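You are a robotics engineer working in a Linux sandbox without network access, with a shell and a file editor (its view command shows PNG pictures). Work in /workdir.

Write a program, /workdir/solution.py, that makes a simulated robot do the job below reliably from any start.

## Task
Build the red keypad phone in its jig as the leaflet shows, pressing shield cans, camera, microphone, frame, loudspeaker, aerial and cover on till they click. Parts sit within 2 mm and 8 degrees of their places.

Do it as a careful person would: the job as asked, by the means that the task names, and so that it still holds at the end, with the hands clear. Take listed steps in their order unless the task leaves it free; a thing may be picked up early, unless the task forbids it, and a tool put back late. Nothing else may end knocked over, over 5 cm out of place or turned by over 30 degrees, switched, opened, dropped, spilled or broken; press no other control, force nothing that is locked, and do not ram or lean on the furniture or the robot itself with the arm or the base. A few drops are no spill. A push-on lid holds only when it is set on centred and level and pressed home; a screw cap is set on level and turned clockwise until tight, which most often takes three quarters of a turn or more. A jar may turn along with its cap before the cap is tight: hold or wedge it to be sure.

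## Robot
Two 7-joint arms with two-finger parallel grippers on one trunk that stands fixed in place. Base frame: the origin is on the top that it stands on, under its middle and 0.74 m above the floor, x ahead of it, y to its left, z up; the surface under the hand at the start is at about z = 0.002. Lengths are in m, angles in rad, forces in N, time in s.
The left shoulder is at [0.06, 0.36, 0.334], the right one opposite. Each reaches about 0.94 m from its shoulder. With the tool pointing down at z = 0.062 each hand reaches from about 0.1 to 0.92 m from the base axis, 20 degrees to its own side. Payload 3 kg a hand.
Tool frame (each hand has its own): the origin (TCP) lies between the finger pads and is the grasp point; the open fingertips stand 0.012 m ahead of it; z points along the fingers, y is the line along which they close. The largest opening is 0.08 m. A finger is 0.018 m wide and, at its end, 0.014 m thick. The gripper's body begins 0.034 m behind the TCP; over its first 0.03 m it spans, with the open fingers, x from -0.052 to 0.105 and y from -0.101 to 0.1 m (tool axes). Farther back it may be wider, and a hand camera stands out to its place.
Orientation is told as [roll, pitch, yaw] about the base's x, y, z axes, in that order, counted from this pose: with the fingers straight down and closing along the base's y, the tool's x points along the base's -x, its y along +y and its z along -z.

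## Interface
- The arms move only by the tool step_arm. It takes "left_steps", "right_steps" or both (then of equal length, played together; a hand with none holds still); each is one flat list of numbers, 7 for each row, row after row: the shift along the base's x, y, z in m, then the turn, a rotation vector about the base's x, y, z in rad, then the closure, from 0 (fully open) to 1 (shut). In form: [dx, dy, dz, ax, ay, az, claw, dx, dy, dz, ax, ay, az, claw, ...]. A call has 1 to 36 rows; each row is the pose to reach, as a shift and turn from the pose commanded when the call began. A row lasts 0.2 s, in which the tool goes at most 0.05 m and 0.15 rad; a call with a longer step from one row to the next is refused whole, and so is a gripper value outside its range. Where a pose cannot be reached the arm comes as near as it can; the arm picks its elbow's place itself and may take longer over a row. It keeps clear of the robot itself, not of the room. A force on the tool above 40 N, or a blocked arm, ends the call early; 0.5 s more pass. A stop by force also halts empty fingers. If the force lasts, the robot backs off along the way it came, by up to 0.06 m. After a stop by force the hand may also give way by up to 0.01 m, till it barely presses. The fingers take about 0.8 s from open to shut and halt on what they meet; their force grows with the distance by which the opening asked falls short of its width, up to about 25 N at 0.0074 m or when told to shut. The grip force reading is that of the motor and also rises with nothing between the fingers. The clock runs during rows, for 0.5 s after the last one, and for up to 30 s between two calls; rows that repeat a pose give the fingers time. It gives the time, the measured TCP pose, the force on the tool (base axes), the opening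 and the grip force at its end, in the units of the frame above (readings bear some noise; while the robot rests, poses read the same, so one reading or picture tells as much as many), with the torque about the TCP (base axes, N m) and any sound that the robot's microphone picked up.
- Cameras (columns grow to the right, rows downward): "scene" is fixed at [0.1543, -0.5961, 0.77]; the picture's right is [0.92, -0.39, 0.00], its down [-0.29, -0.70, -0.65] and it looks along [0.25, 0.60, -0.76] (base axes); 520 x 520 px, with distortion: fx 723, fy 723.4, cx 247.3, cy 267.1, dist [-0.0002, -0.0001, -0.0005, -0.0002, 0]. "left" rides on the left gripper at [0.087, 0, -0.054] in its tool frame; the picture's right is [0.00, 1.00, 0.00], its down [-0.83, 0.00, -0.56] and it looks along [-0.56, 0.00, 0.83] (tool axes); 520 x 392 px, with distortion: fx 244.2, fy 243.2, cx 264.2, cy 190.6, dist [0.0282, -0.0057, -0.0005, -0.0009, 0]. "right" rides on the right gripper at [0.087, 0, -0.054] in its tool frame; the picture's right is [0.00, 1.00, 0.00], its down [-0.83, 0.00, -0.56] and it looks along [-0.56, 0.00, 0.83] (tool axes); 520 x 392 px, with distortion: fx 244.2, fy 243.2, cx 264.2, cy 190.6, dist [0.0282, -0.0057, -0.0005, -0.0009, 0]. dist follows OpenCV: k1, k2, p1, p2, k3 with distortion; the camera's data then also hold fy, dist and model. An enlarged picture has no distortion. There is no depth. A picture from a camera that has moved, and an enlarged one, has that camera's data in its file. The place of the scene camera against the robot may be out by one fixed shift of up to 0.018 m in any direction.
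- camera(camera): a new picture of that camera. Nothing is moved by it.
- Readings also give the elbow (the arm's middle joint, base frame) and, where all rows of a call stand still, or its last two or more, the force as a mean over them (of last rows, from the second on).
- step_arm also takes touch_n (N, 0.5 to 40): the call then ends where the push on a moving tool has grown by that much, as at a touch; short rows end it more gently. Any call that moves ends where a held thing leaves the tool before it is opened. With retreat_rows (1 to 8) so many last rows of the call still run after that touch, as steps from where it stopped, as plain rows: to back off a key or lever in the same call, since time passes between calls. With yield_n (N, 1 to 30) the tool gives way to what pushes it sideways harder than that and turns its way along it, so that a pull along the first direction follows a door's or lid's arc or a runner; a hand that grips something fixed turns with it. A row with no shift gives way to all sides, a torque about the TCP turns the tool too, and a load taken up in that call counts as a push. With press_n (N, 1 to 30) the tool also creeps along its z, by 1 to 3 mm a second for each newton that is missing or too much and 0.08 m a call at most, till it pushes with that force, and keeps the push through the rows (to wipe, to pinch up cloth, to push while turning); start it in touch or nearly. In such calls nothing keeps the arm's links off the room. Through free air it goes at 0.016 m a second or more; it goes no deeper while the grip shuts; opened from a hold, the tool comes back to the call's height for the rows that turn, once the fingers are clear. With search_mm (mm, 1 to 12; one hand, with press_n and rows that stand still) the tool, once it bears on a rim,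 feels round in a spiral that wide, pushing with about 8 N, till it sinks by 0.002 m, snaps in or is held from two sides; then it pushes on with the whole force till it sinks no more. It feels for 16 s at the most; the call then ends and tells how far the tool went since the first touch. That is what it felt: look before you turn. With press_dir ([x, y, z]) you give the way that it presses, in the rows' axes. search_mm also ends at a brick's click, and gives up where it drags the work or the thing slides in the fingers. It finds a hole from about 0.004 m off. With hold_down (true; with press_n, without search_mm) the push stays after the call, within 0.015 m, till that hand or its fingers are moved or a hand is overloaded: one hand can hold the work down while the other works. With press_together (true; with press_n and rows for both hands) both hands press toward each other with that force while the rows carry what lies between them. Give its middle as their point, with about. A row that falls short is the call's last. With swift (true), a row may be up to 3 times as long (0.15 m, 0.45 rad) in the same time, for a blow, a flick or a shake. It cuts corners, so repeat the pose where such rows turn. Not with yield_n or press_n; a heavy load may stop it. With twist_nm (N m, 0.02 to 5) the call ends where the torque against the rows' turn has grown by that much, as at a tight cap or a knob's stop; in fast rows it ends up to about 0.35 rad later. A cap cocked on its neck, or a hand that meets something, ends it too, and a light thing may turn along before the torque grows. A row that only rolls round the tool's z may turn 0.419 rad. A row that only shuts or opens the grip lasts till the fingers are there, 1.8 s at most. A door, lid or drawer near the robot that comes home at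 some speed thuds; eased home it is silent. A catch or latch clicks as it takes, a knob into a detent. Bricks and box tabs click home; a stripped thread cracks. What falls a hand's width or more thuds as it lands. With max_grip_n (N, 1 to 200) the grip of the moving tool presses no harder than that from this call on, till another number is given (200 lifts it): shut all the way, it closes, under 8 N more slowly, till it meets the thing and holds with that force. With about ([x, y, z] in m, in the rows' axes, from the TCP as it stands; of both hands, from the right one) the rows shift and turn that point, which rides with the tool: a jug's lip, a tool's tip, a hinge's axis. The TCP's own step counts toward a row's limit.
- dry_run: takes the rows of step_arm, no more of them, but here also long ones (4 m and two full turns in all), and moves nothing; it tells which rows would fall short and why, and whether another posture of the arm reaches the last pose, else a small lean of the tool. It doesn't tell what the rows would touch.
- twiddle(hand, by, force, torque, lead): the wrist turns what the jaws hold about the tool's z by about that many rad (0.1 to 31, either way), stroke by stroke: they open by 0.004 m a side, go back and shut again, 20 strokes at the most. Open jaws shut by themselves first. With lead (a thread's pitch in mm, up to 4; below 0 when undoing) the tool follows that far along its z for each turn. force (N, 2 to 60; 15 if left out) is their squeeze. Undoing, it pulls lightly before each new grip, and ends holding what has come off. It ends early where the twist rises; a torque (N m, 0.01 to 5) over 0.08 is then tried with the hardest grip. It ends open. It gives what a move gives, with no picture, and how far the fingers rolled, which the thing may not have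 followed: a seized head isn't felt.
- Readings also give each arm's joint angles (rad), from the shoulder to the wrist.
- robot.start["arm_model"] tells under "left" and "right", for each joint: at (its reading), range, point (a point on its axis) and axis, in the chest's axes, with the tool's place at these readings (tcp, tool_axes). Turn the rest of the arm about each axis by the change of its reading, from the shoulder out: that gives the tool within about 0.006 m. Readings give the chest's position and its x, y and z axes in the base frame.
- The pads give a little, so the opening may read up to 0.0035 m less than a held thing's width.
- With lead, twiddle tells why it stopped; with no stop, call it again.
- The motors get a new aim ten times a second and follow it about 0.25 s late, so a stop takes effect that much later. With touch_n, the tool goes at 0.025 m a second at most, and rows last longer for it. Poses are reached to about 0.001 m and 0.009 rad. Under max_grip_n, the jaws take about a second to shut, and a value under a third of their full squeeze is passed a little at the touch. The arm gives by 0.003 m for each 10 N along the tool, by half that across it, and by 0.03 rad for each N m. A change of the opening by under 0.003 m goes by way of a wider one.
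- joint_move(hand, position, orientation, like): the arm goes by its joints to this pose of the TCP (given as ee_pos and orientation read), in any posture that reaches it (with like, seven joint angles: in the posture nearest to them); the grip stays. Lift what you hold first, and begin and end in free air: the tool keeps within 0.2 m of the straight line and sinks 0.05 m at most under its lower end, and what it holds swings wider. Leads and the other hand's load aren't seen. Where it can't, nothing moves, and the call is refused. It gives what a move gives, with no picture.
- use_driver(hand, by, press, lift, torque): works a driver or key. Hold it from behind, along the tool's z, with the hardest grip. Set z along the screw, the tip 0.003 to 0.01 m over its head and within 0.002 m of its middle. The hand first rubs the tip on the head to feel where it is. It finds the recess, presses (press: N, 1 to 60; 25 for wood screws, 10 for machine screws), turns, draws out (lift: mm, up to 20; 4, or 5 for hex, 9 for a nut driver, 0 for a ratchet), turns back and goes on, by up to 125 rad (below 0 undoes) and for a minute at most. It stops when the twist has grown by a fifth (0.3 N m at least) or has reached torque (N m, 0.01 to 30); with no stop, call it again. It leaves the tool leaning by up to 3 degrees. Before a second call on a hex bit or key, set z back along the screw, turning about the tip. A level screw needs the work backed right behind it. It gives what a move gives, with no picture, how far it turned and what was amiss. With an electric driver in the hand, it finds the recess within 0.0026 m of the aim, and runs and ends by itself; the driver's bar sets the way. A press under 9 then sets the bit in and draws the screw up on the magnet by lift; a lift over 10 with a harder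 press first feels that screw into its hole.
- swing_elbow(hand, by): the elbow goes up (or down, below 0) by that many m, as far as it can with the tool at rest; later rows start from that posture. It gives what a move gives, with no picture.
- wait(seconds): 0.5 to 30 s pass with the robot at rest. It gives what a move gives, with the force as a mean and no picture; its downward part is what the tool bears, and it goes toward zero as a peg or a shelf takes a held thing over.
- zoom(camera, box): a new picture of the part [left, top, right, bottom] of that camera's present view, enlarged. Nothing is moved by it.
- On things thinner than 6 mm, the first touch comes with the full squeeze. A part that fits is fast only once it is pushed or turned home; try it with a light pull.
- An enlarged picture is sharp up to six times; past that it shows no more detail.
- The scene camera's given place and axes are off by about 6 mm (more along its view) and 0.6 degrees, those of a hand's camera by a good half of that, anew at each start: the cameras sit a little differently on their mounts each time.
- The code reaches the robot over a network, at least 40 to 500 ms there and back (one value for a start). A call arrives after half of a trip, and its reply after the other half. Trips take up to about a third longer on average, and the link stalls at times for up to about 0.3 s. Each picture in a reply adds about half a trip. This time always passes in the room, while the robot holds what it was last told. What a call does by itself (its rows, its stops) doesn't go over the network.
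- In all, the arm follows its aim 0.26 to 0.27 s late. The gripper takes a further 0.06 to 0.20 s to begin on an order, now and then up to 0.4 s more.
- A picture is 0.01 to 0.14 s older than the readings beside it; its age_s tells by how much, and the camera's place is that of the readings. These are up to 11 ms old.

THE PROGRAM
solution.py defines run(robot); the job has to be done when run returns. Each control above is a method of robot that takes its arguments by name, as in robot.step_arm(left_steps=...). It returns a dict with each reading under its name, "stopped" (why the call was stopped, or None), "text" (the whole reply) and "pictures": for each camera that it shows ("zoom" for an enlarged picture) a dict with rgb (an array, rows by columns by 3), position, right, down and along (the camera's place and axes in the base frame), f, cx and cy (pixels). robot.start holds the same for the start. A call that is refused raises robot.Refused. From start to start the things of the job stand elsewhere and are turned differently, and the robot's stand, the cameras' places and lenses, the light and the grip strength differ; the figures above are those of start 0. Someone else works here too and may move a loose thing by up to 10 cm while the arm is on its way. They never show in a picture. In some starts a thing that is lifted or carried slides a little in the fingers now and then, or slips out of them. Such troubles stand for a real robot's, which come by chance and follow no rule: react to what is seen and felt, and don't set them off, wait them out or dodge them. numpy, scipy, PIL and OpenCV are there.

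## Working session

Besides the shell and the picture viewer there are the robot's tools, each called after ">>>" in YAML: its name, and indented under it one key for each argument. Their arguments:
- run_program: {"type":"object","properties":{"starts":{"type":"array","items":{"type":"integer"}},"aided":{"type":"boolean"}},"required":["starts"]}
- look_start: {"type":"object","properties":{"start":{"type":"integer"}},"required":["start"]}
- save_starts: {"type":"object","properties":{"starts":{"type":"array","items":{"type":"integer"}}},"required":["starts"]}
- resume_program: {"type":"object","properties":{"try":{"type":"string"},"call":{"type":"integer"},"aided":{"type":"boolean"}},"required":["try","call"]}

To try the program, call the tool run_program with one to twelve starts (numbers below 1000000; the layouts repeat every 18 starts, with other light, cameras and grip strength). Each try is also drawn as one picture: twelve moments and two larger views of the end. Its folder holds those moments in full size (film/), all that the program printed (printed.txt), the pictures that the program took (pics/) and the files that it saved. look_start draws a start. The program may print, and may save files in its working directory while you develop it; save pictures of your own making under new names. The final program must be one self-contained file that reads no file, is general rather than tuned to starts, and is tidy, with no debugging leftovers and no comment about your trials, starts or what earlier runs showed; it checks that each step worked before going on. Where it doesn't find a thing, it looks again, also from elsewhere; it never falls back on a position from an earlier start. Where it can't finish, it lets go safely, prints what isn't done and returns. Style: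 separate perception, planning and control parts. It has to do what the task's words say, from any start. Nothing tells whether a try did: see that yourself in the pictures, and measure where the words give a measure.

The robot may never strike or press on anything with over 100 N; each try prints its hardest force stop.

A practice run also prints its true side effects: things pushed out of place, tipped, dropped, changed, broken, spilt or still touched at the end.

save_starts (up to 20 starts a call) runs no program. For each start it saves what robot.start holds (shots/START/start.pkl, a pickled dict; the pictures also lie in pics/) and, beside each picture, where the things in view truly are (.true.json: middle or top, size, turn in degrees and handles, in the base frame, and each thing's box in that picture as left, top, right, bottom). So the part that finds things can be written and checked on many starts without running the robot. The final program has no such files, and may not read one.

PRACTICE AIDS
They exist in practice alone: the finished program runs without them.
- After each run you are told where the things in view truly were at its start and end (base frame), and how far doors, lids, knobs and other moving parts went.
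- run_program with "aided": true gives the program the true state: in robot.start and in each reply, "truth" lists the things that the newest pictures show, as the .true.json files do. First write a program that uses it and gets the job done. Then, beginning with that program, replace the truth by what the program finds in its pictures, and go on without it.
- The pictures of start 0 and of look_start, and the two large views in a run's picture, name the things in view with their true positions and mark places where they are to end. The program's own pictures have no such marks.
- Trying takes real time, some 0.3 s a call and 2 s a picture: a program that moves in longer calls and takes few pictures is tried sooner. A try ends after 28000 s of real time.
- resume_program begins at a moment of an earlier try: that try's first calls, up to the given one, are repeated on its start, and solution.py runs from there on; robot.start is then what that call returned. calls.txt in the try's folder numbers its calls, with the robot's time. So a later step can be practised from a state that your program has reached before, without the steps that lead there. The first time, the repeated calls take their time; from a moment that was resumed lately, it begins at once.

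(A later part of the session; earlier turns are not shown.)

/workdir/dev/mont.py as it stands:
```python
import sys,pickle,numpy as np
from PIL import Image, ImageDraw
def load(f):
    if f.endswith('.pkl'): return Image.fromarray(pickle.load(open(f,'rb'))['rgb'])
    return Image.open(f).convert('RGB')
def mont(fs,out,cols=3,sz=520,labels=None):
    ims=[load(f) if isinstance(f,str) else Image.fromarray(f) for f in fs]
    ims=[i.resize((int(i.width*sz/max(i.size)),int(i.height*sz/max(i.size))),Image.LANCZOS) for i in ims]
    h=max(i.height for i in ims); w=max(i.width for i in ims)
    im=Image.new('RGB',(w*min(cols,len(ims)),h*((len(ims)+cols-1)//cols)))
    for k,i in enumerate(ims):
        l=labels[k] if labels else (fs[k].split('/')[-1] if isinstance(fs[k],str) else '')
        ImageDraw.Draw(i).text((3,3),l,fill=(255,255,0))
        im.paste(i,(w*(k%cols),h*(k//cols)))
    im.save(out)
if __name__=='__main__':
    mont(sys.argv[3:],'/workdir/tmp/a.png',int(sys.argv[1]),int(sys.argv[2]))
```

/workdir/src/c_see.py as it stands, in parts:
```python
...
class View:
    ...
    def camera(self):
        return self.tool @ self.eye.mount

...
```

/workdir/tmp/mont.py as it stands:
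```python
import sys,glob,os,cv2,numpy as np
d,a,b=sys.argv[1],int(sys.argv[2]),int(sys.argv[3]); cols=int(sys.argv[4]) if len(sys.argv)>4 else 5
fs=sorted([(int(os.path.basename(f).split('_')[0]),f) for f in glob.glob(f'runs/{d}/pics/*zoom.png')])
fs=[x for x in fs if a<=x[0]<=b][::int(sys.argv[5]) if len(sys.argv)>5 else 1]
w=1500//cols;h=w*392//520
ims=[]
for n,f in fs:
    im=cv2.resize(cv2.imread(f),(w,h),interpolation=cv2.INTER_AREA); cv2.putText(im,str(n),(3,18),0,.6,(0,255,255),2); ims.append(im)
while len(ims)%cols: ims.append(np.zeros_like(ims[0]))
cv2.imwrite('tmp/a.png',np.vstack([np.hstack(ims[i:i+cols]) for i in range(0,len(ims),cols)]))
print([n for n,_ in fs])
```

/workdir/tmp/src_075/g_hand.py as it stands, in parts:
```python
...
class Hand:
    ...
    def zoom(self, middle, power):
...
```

View /workdir/tmp/a.png

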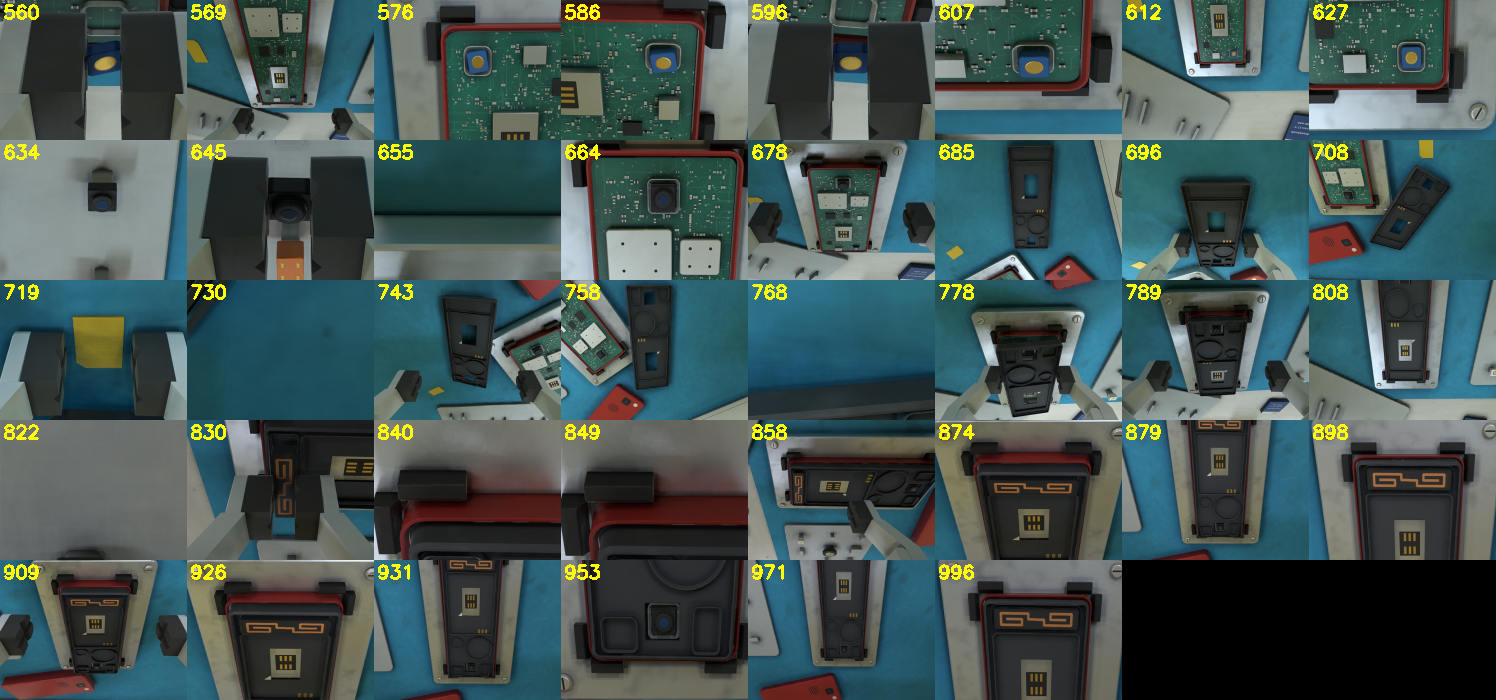

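```bash
cd /workdir; python - <<'E'
import glob,os,itertools
L=[l.split() for l in open('runs/075_start91/calls.txt')]
pics=sorted(int(os.path.basename(f).split('_')[0]) for f in glob.glob('runs/075_start91/pics/*zoom.png'))
z=[int(l[0]) for l in L if l[3]=='zoom']
print(len(pics),len(z))
m=dict(zip(z,pics))
out=[]
for l in L:
    n=int(l[0])
    if 745<=n<=1000: out.append(('%d'%n if n%10==0 else '')+{'joint_move':'J','step_arm':'S','wait':'w','zoom':'z%d'%m.get(n,0)}[l[3]]+('(%s)'%l[1] if n%10==0 else ''))
print(' '.join(out))
E
python tmp/mont.py 075_start91 788 900 6 1
```

```text
349 349
S J w S S 750S(881.0) S S J S z805 J w z808 J 760J(895.3) J w z813 J w z816 J S J 770J(906.4) J z822 z823 S J J z827 J J 780z830(915.2) J J z833 J J z836 J J z840 790J(921.3) J z843 J J z846 J J z849 J 800J(927.4) z852 S J J S z857 z858 J w 810z861(934.7) z862 J S J w S S S S 820S(947.9) J S z874 z875 J w z878 z879 J 830S(956.5) J w S S S S S S S 840J(968.8) S z894 z895 J w z898 z899 J S 850J(977.5) S S S J S z908 z909 J w 860z912(993.8) z913 J S J w S S S S 870S(1005.9) S J S z926 z927 J w z930 z931 880J(1014.2) S J w S S S S S S 890S(1027.5) S J S J w z949 z950 J w 900z953(1035.6) z954 J S J w S S S S 910S(1047.7) J S J w z968 J w z971 J 920S(1057.5) J w S S S S S S S 930S(1070.6) S S S J S J w z992 z993 940J(1080.7) w z996 z997 J S J S S S 950J(1098.2) S z1006 z1007 J w z1010 z1011 J S 960J(1106.8) w S S S S S S J S 970z1024(1118.5) z1025 J w z1028 z1029 J S J w 980S(1127.7) S S S S S S J S z1044 990z1045(1138.3) J w z1048 z1049 J w z1052 J w 1000z1055(1148.0)
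[789, 792, 805, 808, 813, 816, 822, 823, 827, 830, 833, 836, 840, 843, 846, 849, 852, 857, 858, 861, 862, 874, 875, 878, 879, 894, 895, 898, 899]
```

View /workdir/tmp/a.png

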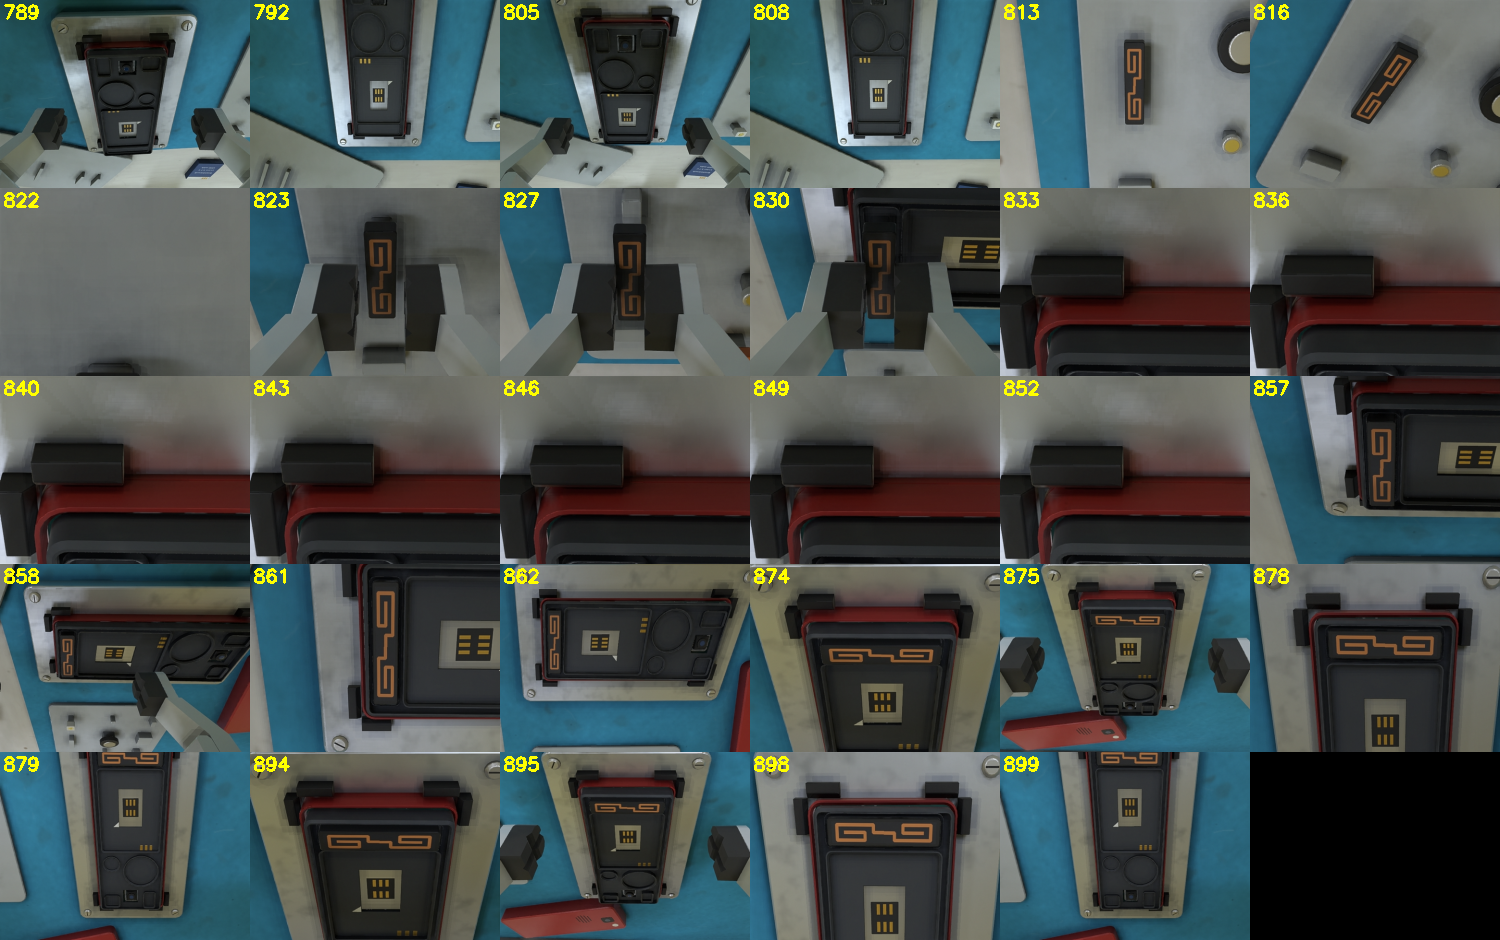

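```bash
cd /workdir && for d in runs/064_start4[467] runs/073_start* runs/074_start*; do echo == $d; awk '/-- try aerial/{f=1} /-- try vibration/{f=0} f' $d/printed.txt | grep -E "RESULT|heard|press|settle|not click" | cut -c1-170 | head -9; done 2>/dev/null | head -120; grep -n -A14 "    def press(self, most)" src/g_hand.py
```

```text
== runs/064_start44
   RESULT aerial [0.38 0.14 1.19] [-0.1   0.76 -0.07] misfit 0.44 1.46 sup 0.75 like 1.00 marks 0.89 | None
    press z 28.40 F 0.0
    press z 28.30 F 1.3
      heard snap at call 666 step_arm
    press z 26.40 F 1.0
   RESULT aerial [-0.07  0.08 -0.04] [-0.17  0.06  0.12] misfit 0.13 -0.01 sup 0.72 like 0.98 marks 0.87 | None
== runs/064_start46
   RESULT aerial [-0.15 -0.31  1.09] [0.43 0.76 0.04] misfit 0.35 1.38 sup 0.79 like 1.00 marks 0.90 | true [260  20  26] yaw -90.0 tilt 0
    press z 29.00 F 0.9
    press z 28.00 F -0.4
      heard snap at call 626 step_arm
    press z 27.00 F 0.0
   RESULT aerial [0.18 0.1  0.37] [ 0.29 -0.12  0.21] misfit 0.23 0.43 sup 0.77 like 1.00 marks 0.86 | true [260  20  24] yaw -90.0 tilt 0
== runs/064_start47
   RESULT aerial [-0.2   0.1   1.16] [0.11 0.86 0.06] misfit 0.20 1.46 sup 0.77 like 1.00 marks 0.92 | true [261  20  26] yaw -90.0 tilt 0
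    press z 28.20 F 0.5
    press z 28.20 F 0.5
      heard snap at call 656 step_arm
    press z 26.90 F 1.6
   RESULT aerial [-0.01  0.03  0.05] [ 0.55 -0.1   0.15] misfit 0.04 0.13 sup 0.73 like 0.98 marks 0.90 | true [261  20  24] yaw -90.0 tilt 0
== runs/073_start77
   RESULT aerial [0.14 0.19 1.03] [0.1  0.68 0.13] misfit 0.27 1.27 sup 0.71 like 0.99 marks 0.83 | None
    press z 28.60 F -0.2
    press z 27.60 F 0.1
      heard snap at call 657 step_arm
    press z 26.50 F 0.7
   RESULT aerial [-0.08  0.15  0.56] [ 0.46 -0.27  0.02] misfit 0.17 0.69 sup 0.64 like 0.97 marks 0.78 | None
== runs/073_start78
   RESULT aerial [-0.02  0.2   1.14] [ 0.02  0.69 -0.24] misfit 0.25 1.39 sup 0.77 like 1.00 marks 0.91 | None
    press z 28.10 F 0.3
    press z 28.10 F 0.6
      heard snap at call 624 step_arm
    press z 27.20 F 0.7
   RESULT aerial [ 0.1  -0.1   0.27] [-0.47 -0.04 -0.14] misfit 0.16 0.32 sup 0.77 like 1.00 marks 0.87 | None
== runs/073_start79
   RESULT aerial [-0.26 -0.13  0.92] [ 2.09 -0.52  1.07] misfit 0.53 1.26 sup 0.78 like 0.99 marks 0.88 | None
    press z 28.20 F 0.2
    press z 28.20 F 1.1
      heard snap at call 682 step_arm
    press z 26.40 F 0.0
   RESULT aerial [0.09 0.21 0.46] [ 0.96 -0.86  1.21] misfit 0.40 0.83 sup 0.76 like 0.99 marks 0.85 | None
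== runs/073_start84
   RESULT aerial [-0.13 -0.42  0.37] [1.95 0.07 0.69] misfit 0.63 0.54 sup 0.77 like 0.98 marks 0.88 | None
    press z 28.40 F -1.3
    press z 27.70 F 0.1
      heard snap at call 724 step_arm
    press z 26.50 F 0.4
   RESULT aerial [ 0.07 -0.07  0.1 ] [ 0.23 -0.06  0.59] misfit 0.20 0.14 sup 0.78 like 0.98 marks 0.86 | None
== runs/073_start93
   RESULT aerial [0.69 0.03 0.99] [-0.33  0.49  0.14] misfit 0.73 1.18 sup 0.74 like 1.00 marks 0.86 | None
    press z 28.50 F -0.6
    press z 27.40 F 0.4
      heard snap at call 740 step_arm
    press z 26.40 F 0.6
   RESULT aerial [-0.16 -0.13  0.67] [-0.32 -0.4   0.01] misfit 0.21 0.83 sup 0.65 like 0.98 marks 0.78 | None
== runs/073_start94
   RESULT aerial [0.19 0.32 1.26] [ 1.29 -0.35  4.31] misfit 1.09 1.49 sup 0.79 like 0.99 marks 0.87 | None
    press z 30.30 F -1.0
    press z 29.60 F 0.9
    press z 29.30 F 3.2
the aerial has not clicked
   RESULT aerial [ 0.13 -1.88  0.16] [ 0.27 -0.34  4.46] misfit 2.68 0.30 sup 0.65 like 0.88 marks 0.67 | None
      heard snap at call 759 step_arm
   RESULT aerial [0.05 0.04 0.12] [0.48 0.17 1.96] misfit 0.41 0.21 sup 0.77 like 1.00 marks 0.87 | None
== runs/074_start80
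   RESULT aerial [0.18 0.29 0.96] [-0.72  0.48  0.03] misfit 0.38 1.18 sup 0.69 like 1.00 marks 0.79 | None
    press z 28.90 F 0.7
    press z 27.40 F 1.5
      heard snap at call 597 step_arm
    press z 26.60 F 0.7
   RESULT aerial [-0.03  0.14 -0.03] [ 0.43 -0.08  0.06] misfit 0.14 0.03 sup 0.71 like 0.98 marks 0.87 | None
== runs/074_start81
   RESULT aerial [0.55 0.01 1.09] [-0.53  0.58  0.06] misfit 0.59 1.33 sup 0.77 like 1.00 marks 0.92 | None
    press z 28.50 F -0.6
    press z 27.60 F 1.5
      heard snap at call 616 step_arm
    press z 26.40 F 0.8
   RESULT aerial [-0.09  0.01  0.14] [ 0.82 -0.24  0.04] misfit 0.11 0.28 sup 0.72 like 0.98 marks 0.88 | None
== runs/074_start82
   RESULT aerial [0.36 0.14 1.27] [-0.85  0.8  -0.06] misfit 0.44 1.61 sup 0.74 like 1.00 marks 0.87 | None
    press z 27.80 F 0.2
    press z 27.90 F -0.6
      heard snap at call 626 step_arm
    press z 26.50 F -0.6
   RESULT aerial [-0.07  0.13  0.5 ] [1.11 0.02 0.02] misfit 0.12 0.59 sup 0.66 like 0.98 marks 0.81 | None
== runs/074_start83
   RESULT aerial [-0.15  0.07  1.98] [-2.88  0.35 -0.07] misfit 0.23 2.32 sup 0.66 like 0.99 marks 0.75 | None
    press z 28.20 F 0.3
      heard snap at call 624 step_arm
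    press z 27.10 F 0.2
   RESULT aerial [-0.03  0.15  0.33] [0.36 0.02 0.08] misfit 0.15 0.36 sup 0.65 like 0.98 marks 0.80 | None
== runs/074_start85
   RESULT aerial [-0.29 -0.04  1.59] [-2.3   0.43  0.12] misfit 0.30 1.91 sup 0.72 like 1.00 marks 0.86 | None
    press z 29.50 F -0.3
      heard snap at call 662 step_arm
    press z 27.20 F -0.4
   RESULT aerial [-0.03  0.11  0.06] [ 0.43 -0.06  0.18] misfit 0.13 0.12 sup 0.69 like 0.98 marks 0.87 | None
== runs/074_start86
   RESULT aerial [ 1.68 -0.17  0.23] [ 0.24 -0.15  0.34] misfit 1.75 0.30 sup 0.67 like 0.96 marks 0.76 | None
      heard snap at call 703 step_arm
   RESULT aerial [-0.09 -0.06  0.11] [ 0.38 -0.07  0.48] misfit 0.20 0.16 sup 0.68 like 0.98 marks 0.87 | None
218:    def press(self, most):
219-        """Presses down in small steps until the force is reached or a click is heard. Tells whether one was."""
220-        self.link.call("wait", seconds=0.5)
221-        idle = self.push
222-        for _ in range(20):
223-            self.rows([(0, 0, -0.45), (0, 0, -0.9), (0, 0, -0.9), (0, 0, -0.9)])
224-            log("    press z %.2f F %.1f" % (self.tool[2, 3] - TIP, self.push - idle))
225-            if self.link.has_heard("snap"):
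226-                return True
227-            if self.push - idle > most - 2:
228-                break
229-        return False
230-
231-    def touch_down(self, force):
232-        """Sinks till the fingertips bear on what lies under them."""
```

```bash
cd /workdir && cat > solution.py <<'E'
import numpy as np
def run(robot):
    r=robot.start
    side=min(('left','right'),key=lambda s:r[s+'_ee_pos'][2])
    def show(tag,r):
        t=[(x['name'],np.round(np.array(x['centre'])*1000,1).tolist(),x.get('tilt')) for x in r.get('truth') or [] if x['name'] in('aerial','inner frame')]
        print(tag,np.round(np.array(r[side+'_ee_pos'])*1000-[0,0,12.3],1),'F',r[side+'_contact_force'],'w %.1f'%(1000*r[side+'_width']),'g',r[side+'_grasp_force'],'heard',r.get('heard'),r['stopped'],t)
    def rows(sh,op,**k):
        a=[]
        for s in sh: a+=[s[0]/1000,s[1]/1000,s[2]/1000,0,0,0,float(np.clip(1-op/80.2,0,1))]
        return robot.step_arm(**{side+'_steps':a},**k)
    print(side,r[side+'_orientation'],list(r.keys())); print(r['text'][:900])
    show('start',r)
    for i in range(4):
        r=rows([(0,0,-.45),(0,0,-.9),(0,0,-.9),(0,0,-.9)],0); show('press',r)
    r=rows([(0,0,4),(0,0,8)],0); show('up',r)
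    r=rows([(0,0,0)],45); show('open',r)
    p=np.array(r[side+'_ee_pos']); o=r[side+'_orientation']
    for k in range(2):
        r=robot.joint_move(hand=side,position=[p[0],p[1],(24.9+12.3)/1000],orientation=o,like=r[side+'_joint angles']); show('down',r)
    for op in (42,40,39,38): r=rows([(0,0,0)]*2,op); show('grip',r)
    for i in range(5):
        r=rows([(0,0,.5),(0,0,1),(0,0,1),(0,0,1)],38); show('pull',r)
    robot.camera(camera=side)
E
```

```text
(no output)
```

>>> resume_program:
  try: "075_start91"
  call: 815
  aided: true

```text
start 91: the program ran to its end; ended at 963 s after 18 calls; force stops 0; side effects: kp aerial is still touched; picture: runs/076_start91/film.png
truly, at the start (base frame, m): front shell middle [0.519, 0.313, 0.006], turned 101.0 degrees; keypad middle [0.148, 0.08, 0.015], turned -116.0 degrees; display middle [0.188, 0.15, 0.014], turned -123.0 degrees; earpiece middle [0.356, -0.1, 0.015], turned -89.0 degrees; circuit board middle [0.228, 0.222, 0.015], turned -117.0 degrees; vibration motor middle [0.311, -0.193, 0.015], turned -89.0 degrees; earphone jack middle [0.311, -0.237, 0.016], turned -89.0 degrees; torch module middle [0.262, -0.099, 0.016], turned -89.0 degrees; sim card middle [0.261, -0.226, 0.016], turned -87.0 degrees; phone battery middle [0.144, -0.097, 0.004], turned 80.0 degrees; large shield can middle [0.246, -0.237, 0.01], turned 130.0 degrees; small shield can middle [0.357, -0.194, 0.012], turned -89.0 degrees; phone camera middle [0.357, -0.236, 0.016], turned -89.0 degrees; inner frame middle [0.453, 0.111, 0.005], turned 149.0 degrees; round loudspeaker middle [0.31, -0.143, 0.016], turned -89.0 degrees; aerial middle [0.262, -0.161, 0.015], turned -89.0 degrees
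truly, at the end (base frame, m): front shell middle [0.315, 0.02, 0.018], turned -90.0 degrees; circuit board middle [0.315, 0.02, 0.021], turned -90.0 degrees; vibration motor middle [0.311, -0.193, 0.015], turned -89.0 degrees; earphone jack middle [0.311, -0.237, 0.016], turned -89.0 degrees; torch module middle [0.262, -0.099, 0.016], turned -89.0 degrees; sim card middle [0.345, 0.185, 0.002], turned 0.0 degrees; phone battery middle [0.144, -0.097, 0.004], turned 80.0 degrees; phone camera middle [0.365, 0.021, 0.021], turned -89.0 degrees; inner frame middle [0.315, 0.02, 0.024], turned -90.0 degrees; round loudspeaker middle [0.31, -0.143, 0.016], turned -89.0 degrees; aerial middle [0.261, 0.021, 0.028], turned -91.0 degrees; back cover middle [0.453, -0.052, 0.008], turned 14.0 degrees; ribbed parts mat middle [0.188, 0.15, 0.007], turned -119.0 degrees; small parts mat middle [0.31, -0.167, 0.008], turned -89.0 degrees; leaflet middle [0.632, 0.032, 0.135], turned -93.0 degrees; stage plate middle [0.275, -0.35, 0.006], turned -90.0 degrees
e [('inner frame', [315.0, 20.0, 22.0], 0), ('aerial', [261.0, 21.0, 24.0], 0)]
press [261.1  20.6  27.2] F [0.0, 0.5, 0.0] w 0.0 g 25.4 heard None None [('inner frame', [315.0, 20.0, 22.0], 0), ('aerial', [261.0, 21.0, 24.0], 0)]
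press [261.4  20.4  26.6] F [-0.5, -0.9, 1.1] w 0.0 g 25.5 heard None None [('inner frame', [315.0, 20.0, 22.0], 0), ('aerial', [261.0, 21.0, 24.0], 0)]
press [261.4  20.4  26.5] F [0.3, 0.0, 2.8] w 0.0 g 25.4 heard None None [('inner frame', [315.0, 20.0, 22.0], 0), ('aerial', [261.0, 21.0, 24.0], 0)]
up [261.   20.6  33.3] F [-0.3, 0.5, -0.4] w 0.0 g 25.5 heard None None [('inner frame', [315.0, 20.0, 22.0], 0), ('aerial', [261.0, 21.0, 24.0], 0)]
open [261.1  20.5  33.2] F [0.6, 0.6, 0.0] w 44.8 g 0.1 heard None None [('inner frame', [315.0, 20.0, 22.0], 0), ('aerial', [261.0, 21.0, 24.0], 0)]
down [261.1  20.4  24.8] F [0.8, -0.1, 0.7] w 44.8 g 0.3 heard None None [('inner frame', [315.0, 20.0, 22.0], 0), ('aerial', [261.0, 21.0, 24.0], 0)]
down [261.   20.7  24.8] F [0.1, 0.3, 0.5] w 44.8 g 0.0 heard None None [('inner frame', [315.0, 20.0, 22.0], 0), ('aerial', [261.0, 21.0, 24.0], 0)]
grip [261.   20.7  24.8] F [0.2, -0.2, 0.6] w 41.6 g 0.1 heard None None [('inner frame', [315.0, 20.0, 22.0], 0), ('aerial', [261.0, 21.0, 24.0], 0)]
grip [261.   20.7  24.8] F [0.4, 0.0, 0.3] w 39.7 g 0.5 heard None None [('inner frame', [315.0, 20.0, 22.0], 0), ('aerial', [261.0, 21.0, 24.0], 0)]
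grip [261.   20.7  24.8] F [-0.9, -0.2, 0.0] w 39.7 g 2.7 heard None None [('inner frame', [315.0, 20.0, 22.0], 0), ('aerial', [261.0, 21.0, 24.0], 0)]
grip [261.   20.7  24.8] F [-0.9, 0.4, 0.3] w 39.5 g 6.2 heard None None [('inner frame', [315.0, 20.0, 22.0], 0), ('aerial', [261.0, 21.0, 24.0], 0)]
pull [261.   20.6  26. ] F [0.8, -0.3, -0.8] w 39.5 g 5.9 heard None None [('inner frame', [315.0, 20.0, 22.0], 0), ('aerial', [261.0, 21.0, 25.0], 0)]
pull [261.1  20.5  26.8] F [0.4, -0.3, 0.3] w 39.5 g 6.0 heard None None [('inner frame', [315.0, 20.0, 23.0], 1), ('aerial', [261.0, 21.0, 26.0], 1)]
pull [260.1  20.5  28. ] F [0.2, 0.2, -0.6] w 39.5 g 6.0 heard None None [('inner frame', [315.0, 20.0, 23.0], 1), ('aerial', [260.0, 21.0, 27.0], 1)]
pull [261.1  20.5  29. ] F [-0.3, -0.8, -0.4] w 39.5 g 6.2 heard None None [('inner frame', [316.0, 20.0, 23.0], 1), ('aerial', [261.0, 21.0, 27.0], 1)]
pull [261.   20.6  29.5] F [-0.4, -1.6, -0.3] w 39.6 g 6.2 heard None None [('inner frame', [315.0, 20.0, 24.0], 2), ('aerial', [261.0, 21.0, 28.0], 2)]
```

```bash
cd /workdir; head -12 runs/076_start91/printed.txt | cut -c1-900; cat > tmp/offs.py <<'E'
import glob,os,sys
d=sys.argv[1]
L=[l.split() for l in open(f'runs/{d}/calls.txt')]
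pics=sorted(int(os.path.basename(f).split('_')[0]) for f in glob.glob(f'runs/{d}/pics/*zoom.png'))
z=[int(l[0]) for l in L if l[3]=='zoom']
po,pz=0,0
for a,b in zip(z,pics):
    if b-a!=po: print(pz,a,'+%d'%(b-a-po),' '.join(l[3][0]+l[1] for l in L[max(pz-1,0):a][-12:]))
    po,pz=b-a,a
E
python tmp/offs.py 075_start91 | tail -22;  python tmp/offs.py 074_start80; grep -n -i -E "refus|heard" runs/074_start80/printed.txt | cut -c1-140; cat runs/07[34]*/printed.txt runs/06[45]*/printed.txt | grep -o "heard .* at call [0-9]* .*" | sed 's/at call [0-9]*//' | sort | uniq -c
```

```text
left [0.0, 0.0, -0.011] ['stopped', 'text', 'clock', 'left_ee_pos', 'left_orientation', 'left_contact_force', 'left_mean force', 'left_torque', 'left_width', 'left_grasp_force', 'left_joint angles', 'left_elbow', 'right_ee_pos', 'right_orientation', 'right_contact_force', 'right_mean force', 'right_torque', 'right_width', 'right_grasp_force', 'right_joint angles', 'right_elbow', 'chest position', 'chest axes', 'truth', 'pictures', 'arm_model']
clock: 941.1
left_ee_pos: [0.2611, 0.0208, 0.0421]
left_orientation: [0.0, 0.0, -0.011]
left_contact_force: [-0.5, -0.2, 0.2]
left_mean force: [0.19, -0.24, -0.24]
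left_torque: [0.0, -0.02, -0.03]
left_width: 0.0
left_grasp_force: 25.5
left_joint angles: [1.108, 0.278, -0.052, 2.709, 0.087, 0.157, 0.962]
left_elbow: [0.137, 0.2158, 0.6171]
right_ee_pos: [0.22, -0.6373, 0.4298]
374 399 +2 j442.6 j443.5 j444.3 j445.1 j445.9 s447.6 s448.8 j461.7 s463.1 j468.5 w469.6 z469.6
414 420 +1 z485.2 j491.9 j493.6 j495.1 j496.6 j497.4 z497.5
433 436 +1 z516.6 j518.3 w519.4 z519.4
447 453 +1 z540.7 j542.7 s544.1 j545.4 j546.3 j547.1 z547.1
482 492 +1 z573.0 j576.2 s577.8 j578.7 w579.8 s581.1 s582.5 s583.7 j584.6 s586.2 z586.3
510 514 +1 z601.6 s605.0 j605.8 j606.6 z606.7
539 542 +1 z636.0 j637.5 w638.5 z638.6
568 578 +1 z662.2 j664.1 s665.5 j666.4 w667.5 s668.9 s670.2 s671.4 j672.3 s673.9 z673.9
603 606 +1 z706.9 j707.8 j708.6 z708.7
642 648 +1 z743.1 j744.5 s745.6 j746.5 j747.4 j748.2 z748.3
672 676 +1 z782.9 s785.9 j786.7 j787.5 z787.6
701 709 +1 z814.8 s817.3 j818.2 s819.5 s820.5 s822.0 j826.9 w827.9 z828.0
743 755 +1 j873.5 s874.9 j875.8 w876.8 s878.2 s879.6 s881.0 s882.4 s883.6 j884.5 s886.0 z886.1
786 789 +1 z918.7 j919.6 j920.4 z920.5
828 842 +1 j957.3 w958.4 s959.8 s961.2 s962.6 s964.0 s965.4 s966.7 s968.0 j968.8 s970.2 z970.3
879 896 +1 s1020.5 s1021.9 s1023.3 s1024.7 s1026.1 s1027.5 s1028.7 j1029.5 s1030.9 j1032.0 w1033.1 z1033.1
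918 938 +1 s1066.4 s1067.8 s1069.2 s1070.6 s1072.0 s1073.4 s1074.6 j1075.5 s1077.0 j1078.1 w1079.2 z1079.2
975 989 +1 j1125.3 w1126.3 s1127.7 s1129.1 s1130.5 s1131.9 s1133.3 s1134.7 s1135.9 j1136.7 s1138.1 z1138.2
1033 1036 +1 z1188.0 j1189.3 w1190.4 z1190.4
1092 1095 +1 z1250.7 j1252.1 w1253.1 z1253.2
1146 1170 +1 s1328.2 s1329.5 s1330.8 s1332.2 s1333.6 s1335.0 s1336.2 j1337.1 s1338.5 j1339.7 w1340.8 z1340.9
1214 1217 +1 z1389.2 j1390.6 w1391.6 z1391.7
0 6 +1 s1.8 s3.6 j5.9 j8.1 w9.5 z9.9
9 10 +1 z11.4 z11.9
10 13 +1 z11.9 j15.3 w16.6 z17.1
17 22 +2 z18.9 j22.4 j24.1 j26.5 w27.8 z28.1
26 29 +1 z30.0 j32.4 w33.8 z34.1
33 37 +1 z36.0 j37.8 j41.0 w42.3 z42.6
41 44 +1 z44.5 j46.7 w48.1 z48.5
48 52 +1 z50.4 j56.4 j57.7 w59.1 z59.4
52 55 +1 z59.4 j67.7 w69.0 z69.3
55 58 +1 z69.3 j71.7 w73.0 z73.3
61 64 +1 z77.0 j78.8 w80.1 z80.5
67 70 +1 z84.0 j85.8 w87.1 z87.4
70 73 +1 z87.4 j89.3 w90.6 z90.9
76 79 +1 z94.7 j97.8 w99.2 z99.6
79 82 +1 z99.6 j102.6 w104.0 z104.3
82 87 +2 z104.3 j110.5 j113.9 j118.3 w119.7 z120.0
90 93 +1 z123.7 j125.5 w126.8 z127.1
96 99 +1 z130.8 j132.4 w133.8 z134.1
102 105 +1 z137.8 j139.7 w141.1 z141.4
108 111 +1 z145.0 j147.1 w148.4 z148.7
114 117 +1 z152.1 j155.0 w156.3 z156.8
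117 120 +1 z156.8 j182.4 w183.7 z184.1
123 129 +1 z187.8 j189.6 s191.0 j192.2 j193.3 j194.4 z194.7
134 137 +1 z201.0 j205.0 j206.1 z206.4
145 148 +1 z214.7 j216.4 w217.7 z218.1
151 154 +1 z225.2 j227.0 w228.3 z228.6
163 166 +1 z238.2 j239.4 j240.4 z240.7
176 179 +1 z251.8 j253.0 j254.1 z254.4
189 194 +1 z264.8 j269.3 j273.6 j276.5 w277.9 z278.1
198 204 +1 z283.0 j284.7 s285.9 j287.1 j288.1 j289.1 z289.6
211 214 +1 z298.0 j299.2 j300.3 z300.6
224 227 +1 z311.1 j315.4 w316.8 z317.2
241 244 +1 z332.8 j334.8 j335.8 z336.2
257 260 +1 z349.1 j352.8 w354.0 z354.4
270 274 +1 z366.6 s369.4 j370.6 j371.7 z372.0
289 292 +1 z388.5 j390.5 w391.8 z392.1
305 309 +1 z408.4 s411.7 j412.8 j413.8 z414.2
325 335 +1 z431.0 j432.9 s434.6 j435.9 w437.4 s439.0 s440.8 s442.4 j443.5 s445.1 z445.4
343 346 +1 z456.0 j457.6 w458.9 z459.2
357 360 +1 z477.2 j481.2 j482.4 z482.7
379 390 +1 z500.7 j502.6 s504.2 j505.4 w506.7 s508.3 s510.0 s511.6 s513.1 j514.2 s515.8 z516.2
401 407 +1 z529.3 j535.3 s537.2 j538.5 j539.6 j540.7 z541.0
424 427 +1 z559.6 j562.3 w563.6 z563.9
444 449 +1 z586.0 j589.0 j592.3 j595.7 w597.1 z597.4
475 478 +1 z627.4 j629.1 w630.5 z630.7
501 507 +1 z660.2 j662.5 s663.8 j664.9 j666.0 j667.1 z667.4
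533 538 +1 z695.3 s697.2 j698.4 j699.5 s701.0 z701.3
559 562 +1 z733.7 j735.8 w737.1 z737.5
590 601 +1 z769.0 j772.8 s774.8 j775.9 w777.2 s778.8 s780.4 s782.1 s783.5 j784.6 s786.5 z786.8
623 626 +1 z814.1 j816.7 j817.9 z818.2
662 665 +1 z857.9 j859.0 j860.1 z860.4
696 699 +1 z904.3 j906.9 w908.2 z908.6
710 716 +2 z924.2 j930.7 j933.0 j934.7 j937.1 j938.2 z938.5
729 738 +1 z952.0 j954.2 s956.0 j957.1 s959.5 s967.7 s969.1 j970.3 s972.0 z972.3
760 763 +1 z1003.1 j1005.3 j1006.4 z1006.8
803 808 +1 z1058.9 s1060.3 j1061.4 j1062.5 s1064.1 z1064.4
850 854 +1 z1116.3 j1119.5 j1122.3 w1123.6 z1124.0
881 892 +1 z1165.2 j1168.5 s1170.2 j1171.3 w1172.6 s1174.3 s1175.9 s1177.5 s1178.9 j1180.0 s1181.8 z1182.2
82:      heard snap at call 331 step_arm
103:      heard snap at call 386 step_arm
124:      heard snap at call 435 step_arm
145:      heard snap at call 486 step_arm
165:      heard snap at call 549 step_arm
184:      heard snap at call 597 step_arm
219:      heard snap at call 682 step_arm
234:refused
235:refused
305:      heard snap at call 888 step_arm
      1 heard snap  joint_move
    183 heard snap  step_arm
```

```bash
cd /workdir && python - <<'E'
import glob,re
for f in sorted(glob.glob('runs/0[4-7]*_start*/printed.txt')):
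    L=open(f).read().split('\n')
    for i,l in enumerate(L):
        if 'has not clicked' in l and any('press z' in x for x in L[i-3:i]):
            r=next((x for x in L[i::-1] if 'RESULT' in x),'')
            p=next(x for x in L[i::-1] if 'press z' in x)
            nx=next((x for x in L[i+1:] if 'snap' in x or 'try' in x and l.split()[1] not in x),'')
            print(f[5:17],re.sub(r'\s+',' ',r)[7:95],'|',p.strip(),'|',nx.strip()[:30])
E
echo; python - <<'E'
import glob,re,collections
D=collections.defaultdict(list)
for f in sorted(glob.glob('/workdir/runs/07[34]_start*/printed.txt')+glob.glob('/workdir/runs/06[45]_start*/printed.txt')):
    L=open(f).read().split('\n')
    for i,l in enumerate(L):
        if 'heard snap' in l and 'press z' in L[i+1]:
            r=next(x for x in L[i::-1] if 'RESULT' in x)
            D[r.split('RESULT')[1].split('[')[0].strip()].append(float(L[i+1].split()[2]))
for k,v in D.items(): print(k,sorted(v))
E
```

```text
060_start37/  small shield can [0.57 0.13 1.8 ] [ 0.16 -0.62 -0.34] misfit 0.60 1.90 sup 0.62 like 0. | press z 21.30 F 14.8 | 
060_start37/  small shield can [1.42 0.5 1.7 ] [ 0.05 -0.95 -0.21] misfit 1.51 1.83 sup 0.62 like 0.9 | press z 21.20 F 20.7 | 
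060_start37/  small shield can [-0.63 0.18 1.73] [ 0.91 -0.02 -0.07] misfit 0.66 1.84 sup 0.62 like 0 | press z 21.30 F 12.1 | 
060_start37/  small shield can [-0.5 0.07 1.6 ] [-0.03 -0.83 -0.26] misfit 0.54 1.71 sup 0.62 like 0. | press z 21.30 F 19.9 | 
060_start37/  small shield can [-1.12 -0.54 1.84] [1.06 0.09 0.48] misfit 1.29 1.97 sup 0.63 like 0.9 | press z 21.30 F 14.9 | 
060_start37/  small shield can [-1.23 -0.47 1.74] [-0.06 -0.72 0.3 ] misfit 1.36 1.84 sup 0.63 like 0 | press z 20.90 F 19.2 | 
060_start37/  small shield can [ 0.48 -0.12 1.79] [ 0.03 -0.73 -0.35] misfit 0.51 1.89 sup 0.63 like  | press z 21.30 F 15.2 | 
060_start37/  small shield can [ 1.41 -0.47 1.62] [-0.1 -0.91 -0.39] misfit 1.50 1.74 sup 0.62 like 0 | press z 21.10 F 19.1 | 
060_start37/  small shield can [-0.81 -0.57 1.8 ] [ 1.01 -0.14 -0.1 ] misfit 1.01 1.92 sup 0.62 like  | press z 21.40 F 15.0 | 
060_start37/  small shield can [-0.21 -1.33 1.7 ] [ 0.03 -0.57 -0.42] misfit 1.39 1.78 sup 0.59 like  | press z 19.40 F 22.0 | 
073_start94/  aerial [0.19 0.32 1.26] [ 1.29 -0.35 4.31] misfit 1.09 1.49 sup 0.79 like 0.99 marks 0. | press z 29.30 F 3.2 | heard snap at call 759 step_ar

small shield can [20.6, 20.6, 20.7, 20.7, 20.7, 20.8, 20.8, 20.9, 20.9, 21.0, 21.0, 21.0, 21.0, 21.0, 21.1, 21.1, 21.1, 21.3, 21.3, 21.5, 21.5, 21.5, 21.8]
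large shield can [20.6, 20.7, 20.7, 20.7, 20.7, 20.7, 20.8, 20.8, 20.9, 20.9, 20.9, 20.9, 20.9, 21.0, 21.2, 21.2, 21.2, 21.2, 21.4, 21.5, 21.6, 21.7, 22.1]
microphone [20.4, 20.4, 20.4, 20.5, 20.5, 20.6, 20.8, 20.8, 20.8, 20.8, 20.8, 20.9, 20.9, 20.9, 21.0, 21.0, 21.0, 21.0, 21.0, 21.0, 21.2, 21.4, 22.9]
camera [23.5, 23.6, 23.7, 23.7, 23.7, 23.7, 23.8, 23.8, 23.8, 23.9, 23.9, 23.9, 23.9, 23.9, 24.0, 24.1, 24.1, 24.2, 24.2, 24.2]
inner frame [21.8, 21.8, 21.8, 21.9, 21.9, 21.9, 21.9, 21.9, 22.0, 22.0, 22.0, 22.0, 22.0, 22.0, 22.0, 22.1, 22.1, 22.1, 22.1, 22.2, 22.2, 22.6]
aerial [26.4, 26.4, 26.4, 26.4, 26.5, 26.5, 26.5, 26.5, 26.6, 26.6, 26.6, 26.7, 26.8, 26.9, 26.9, 26.9, 27.0, 27.0, 27.1, 27.2, 27.2]
loudspeaker [27.3, 27.5, 27.5, 27.5, 27.5, 27.6, 27.6, 27.7, 27.7, 27.7, 27.7, 27.7, 27.7, 27.7, 27.8, 27.8, 27.8, 27.8, 27.9, 27.9, 28.0, 28.1, 28.4]
back cover [30.8, 30.8, 30.8, 30.9, 30.9, 30.9, 30.9, 30.9, 30.9, 31.0, 31.0, 31.0, 31.0, 31.0, 31.0, 31.0, 31.1, 31.1, 31.1, 31.1, 31.2, 31.2, 31.2]
```

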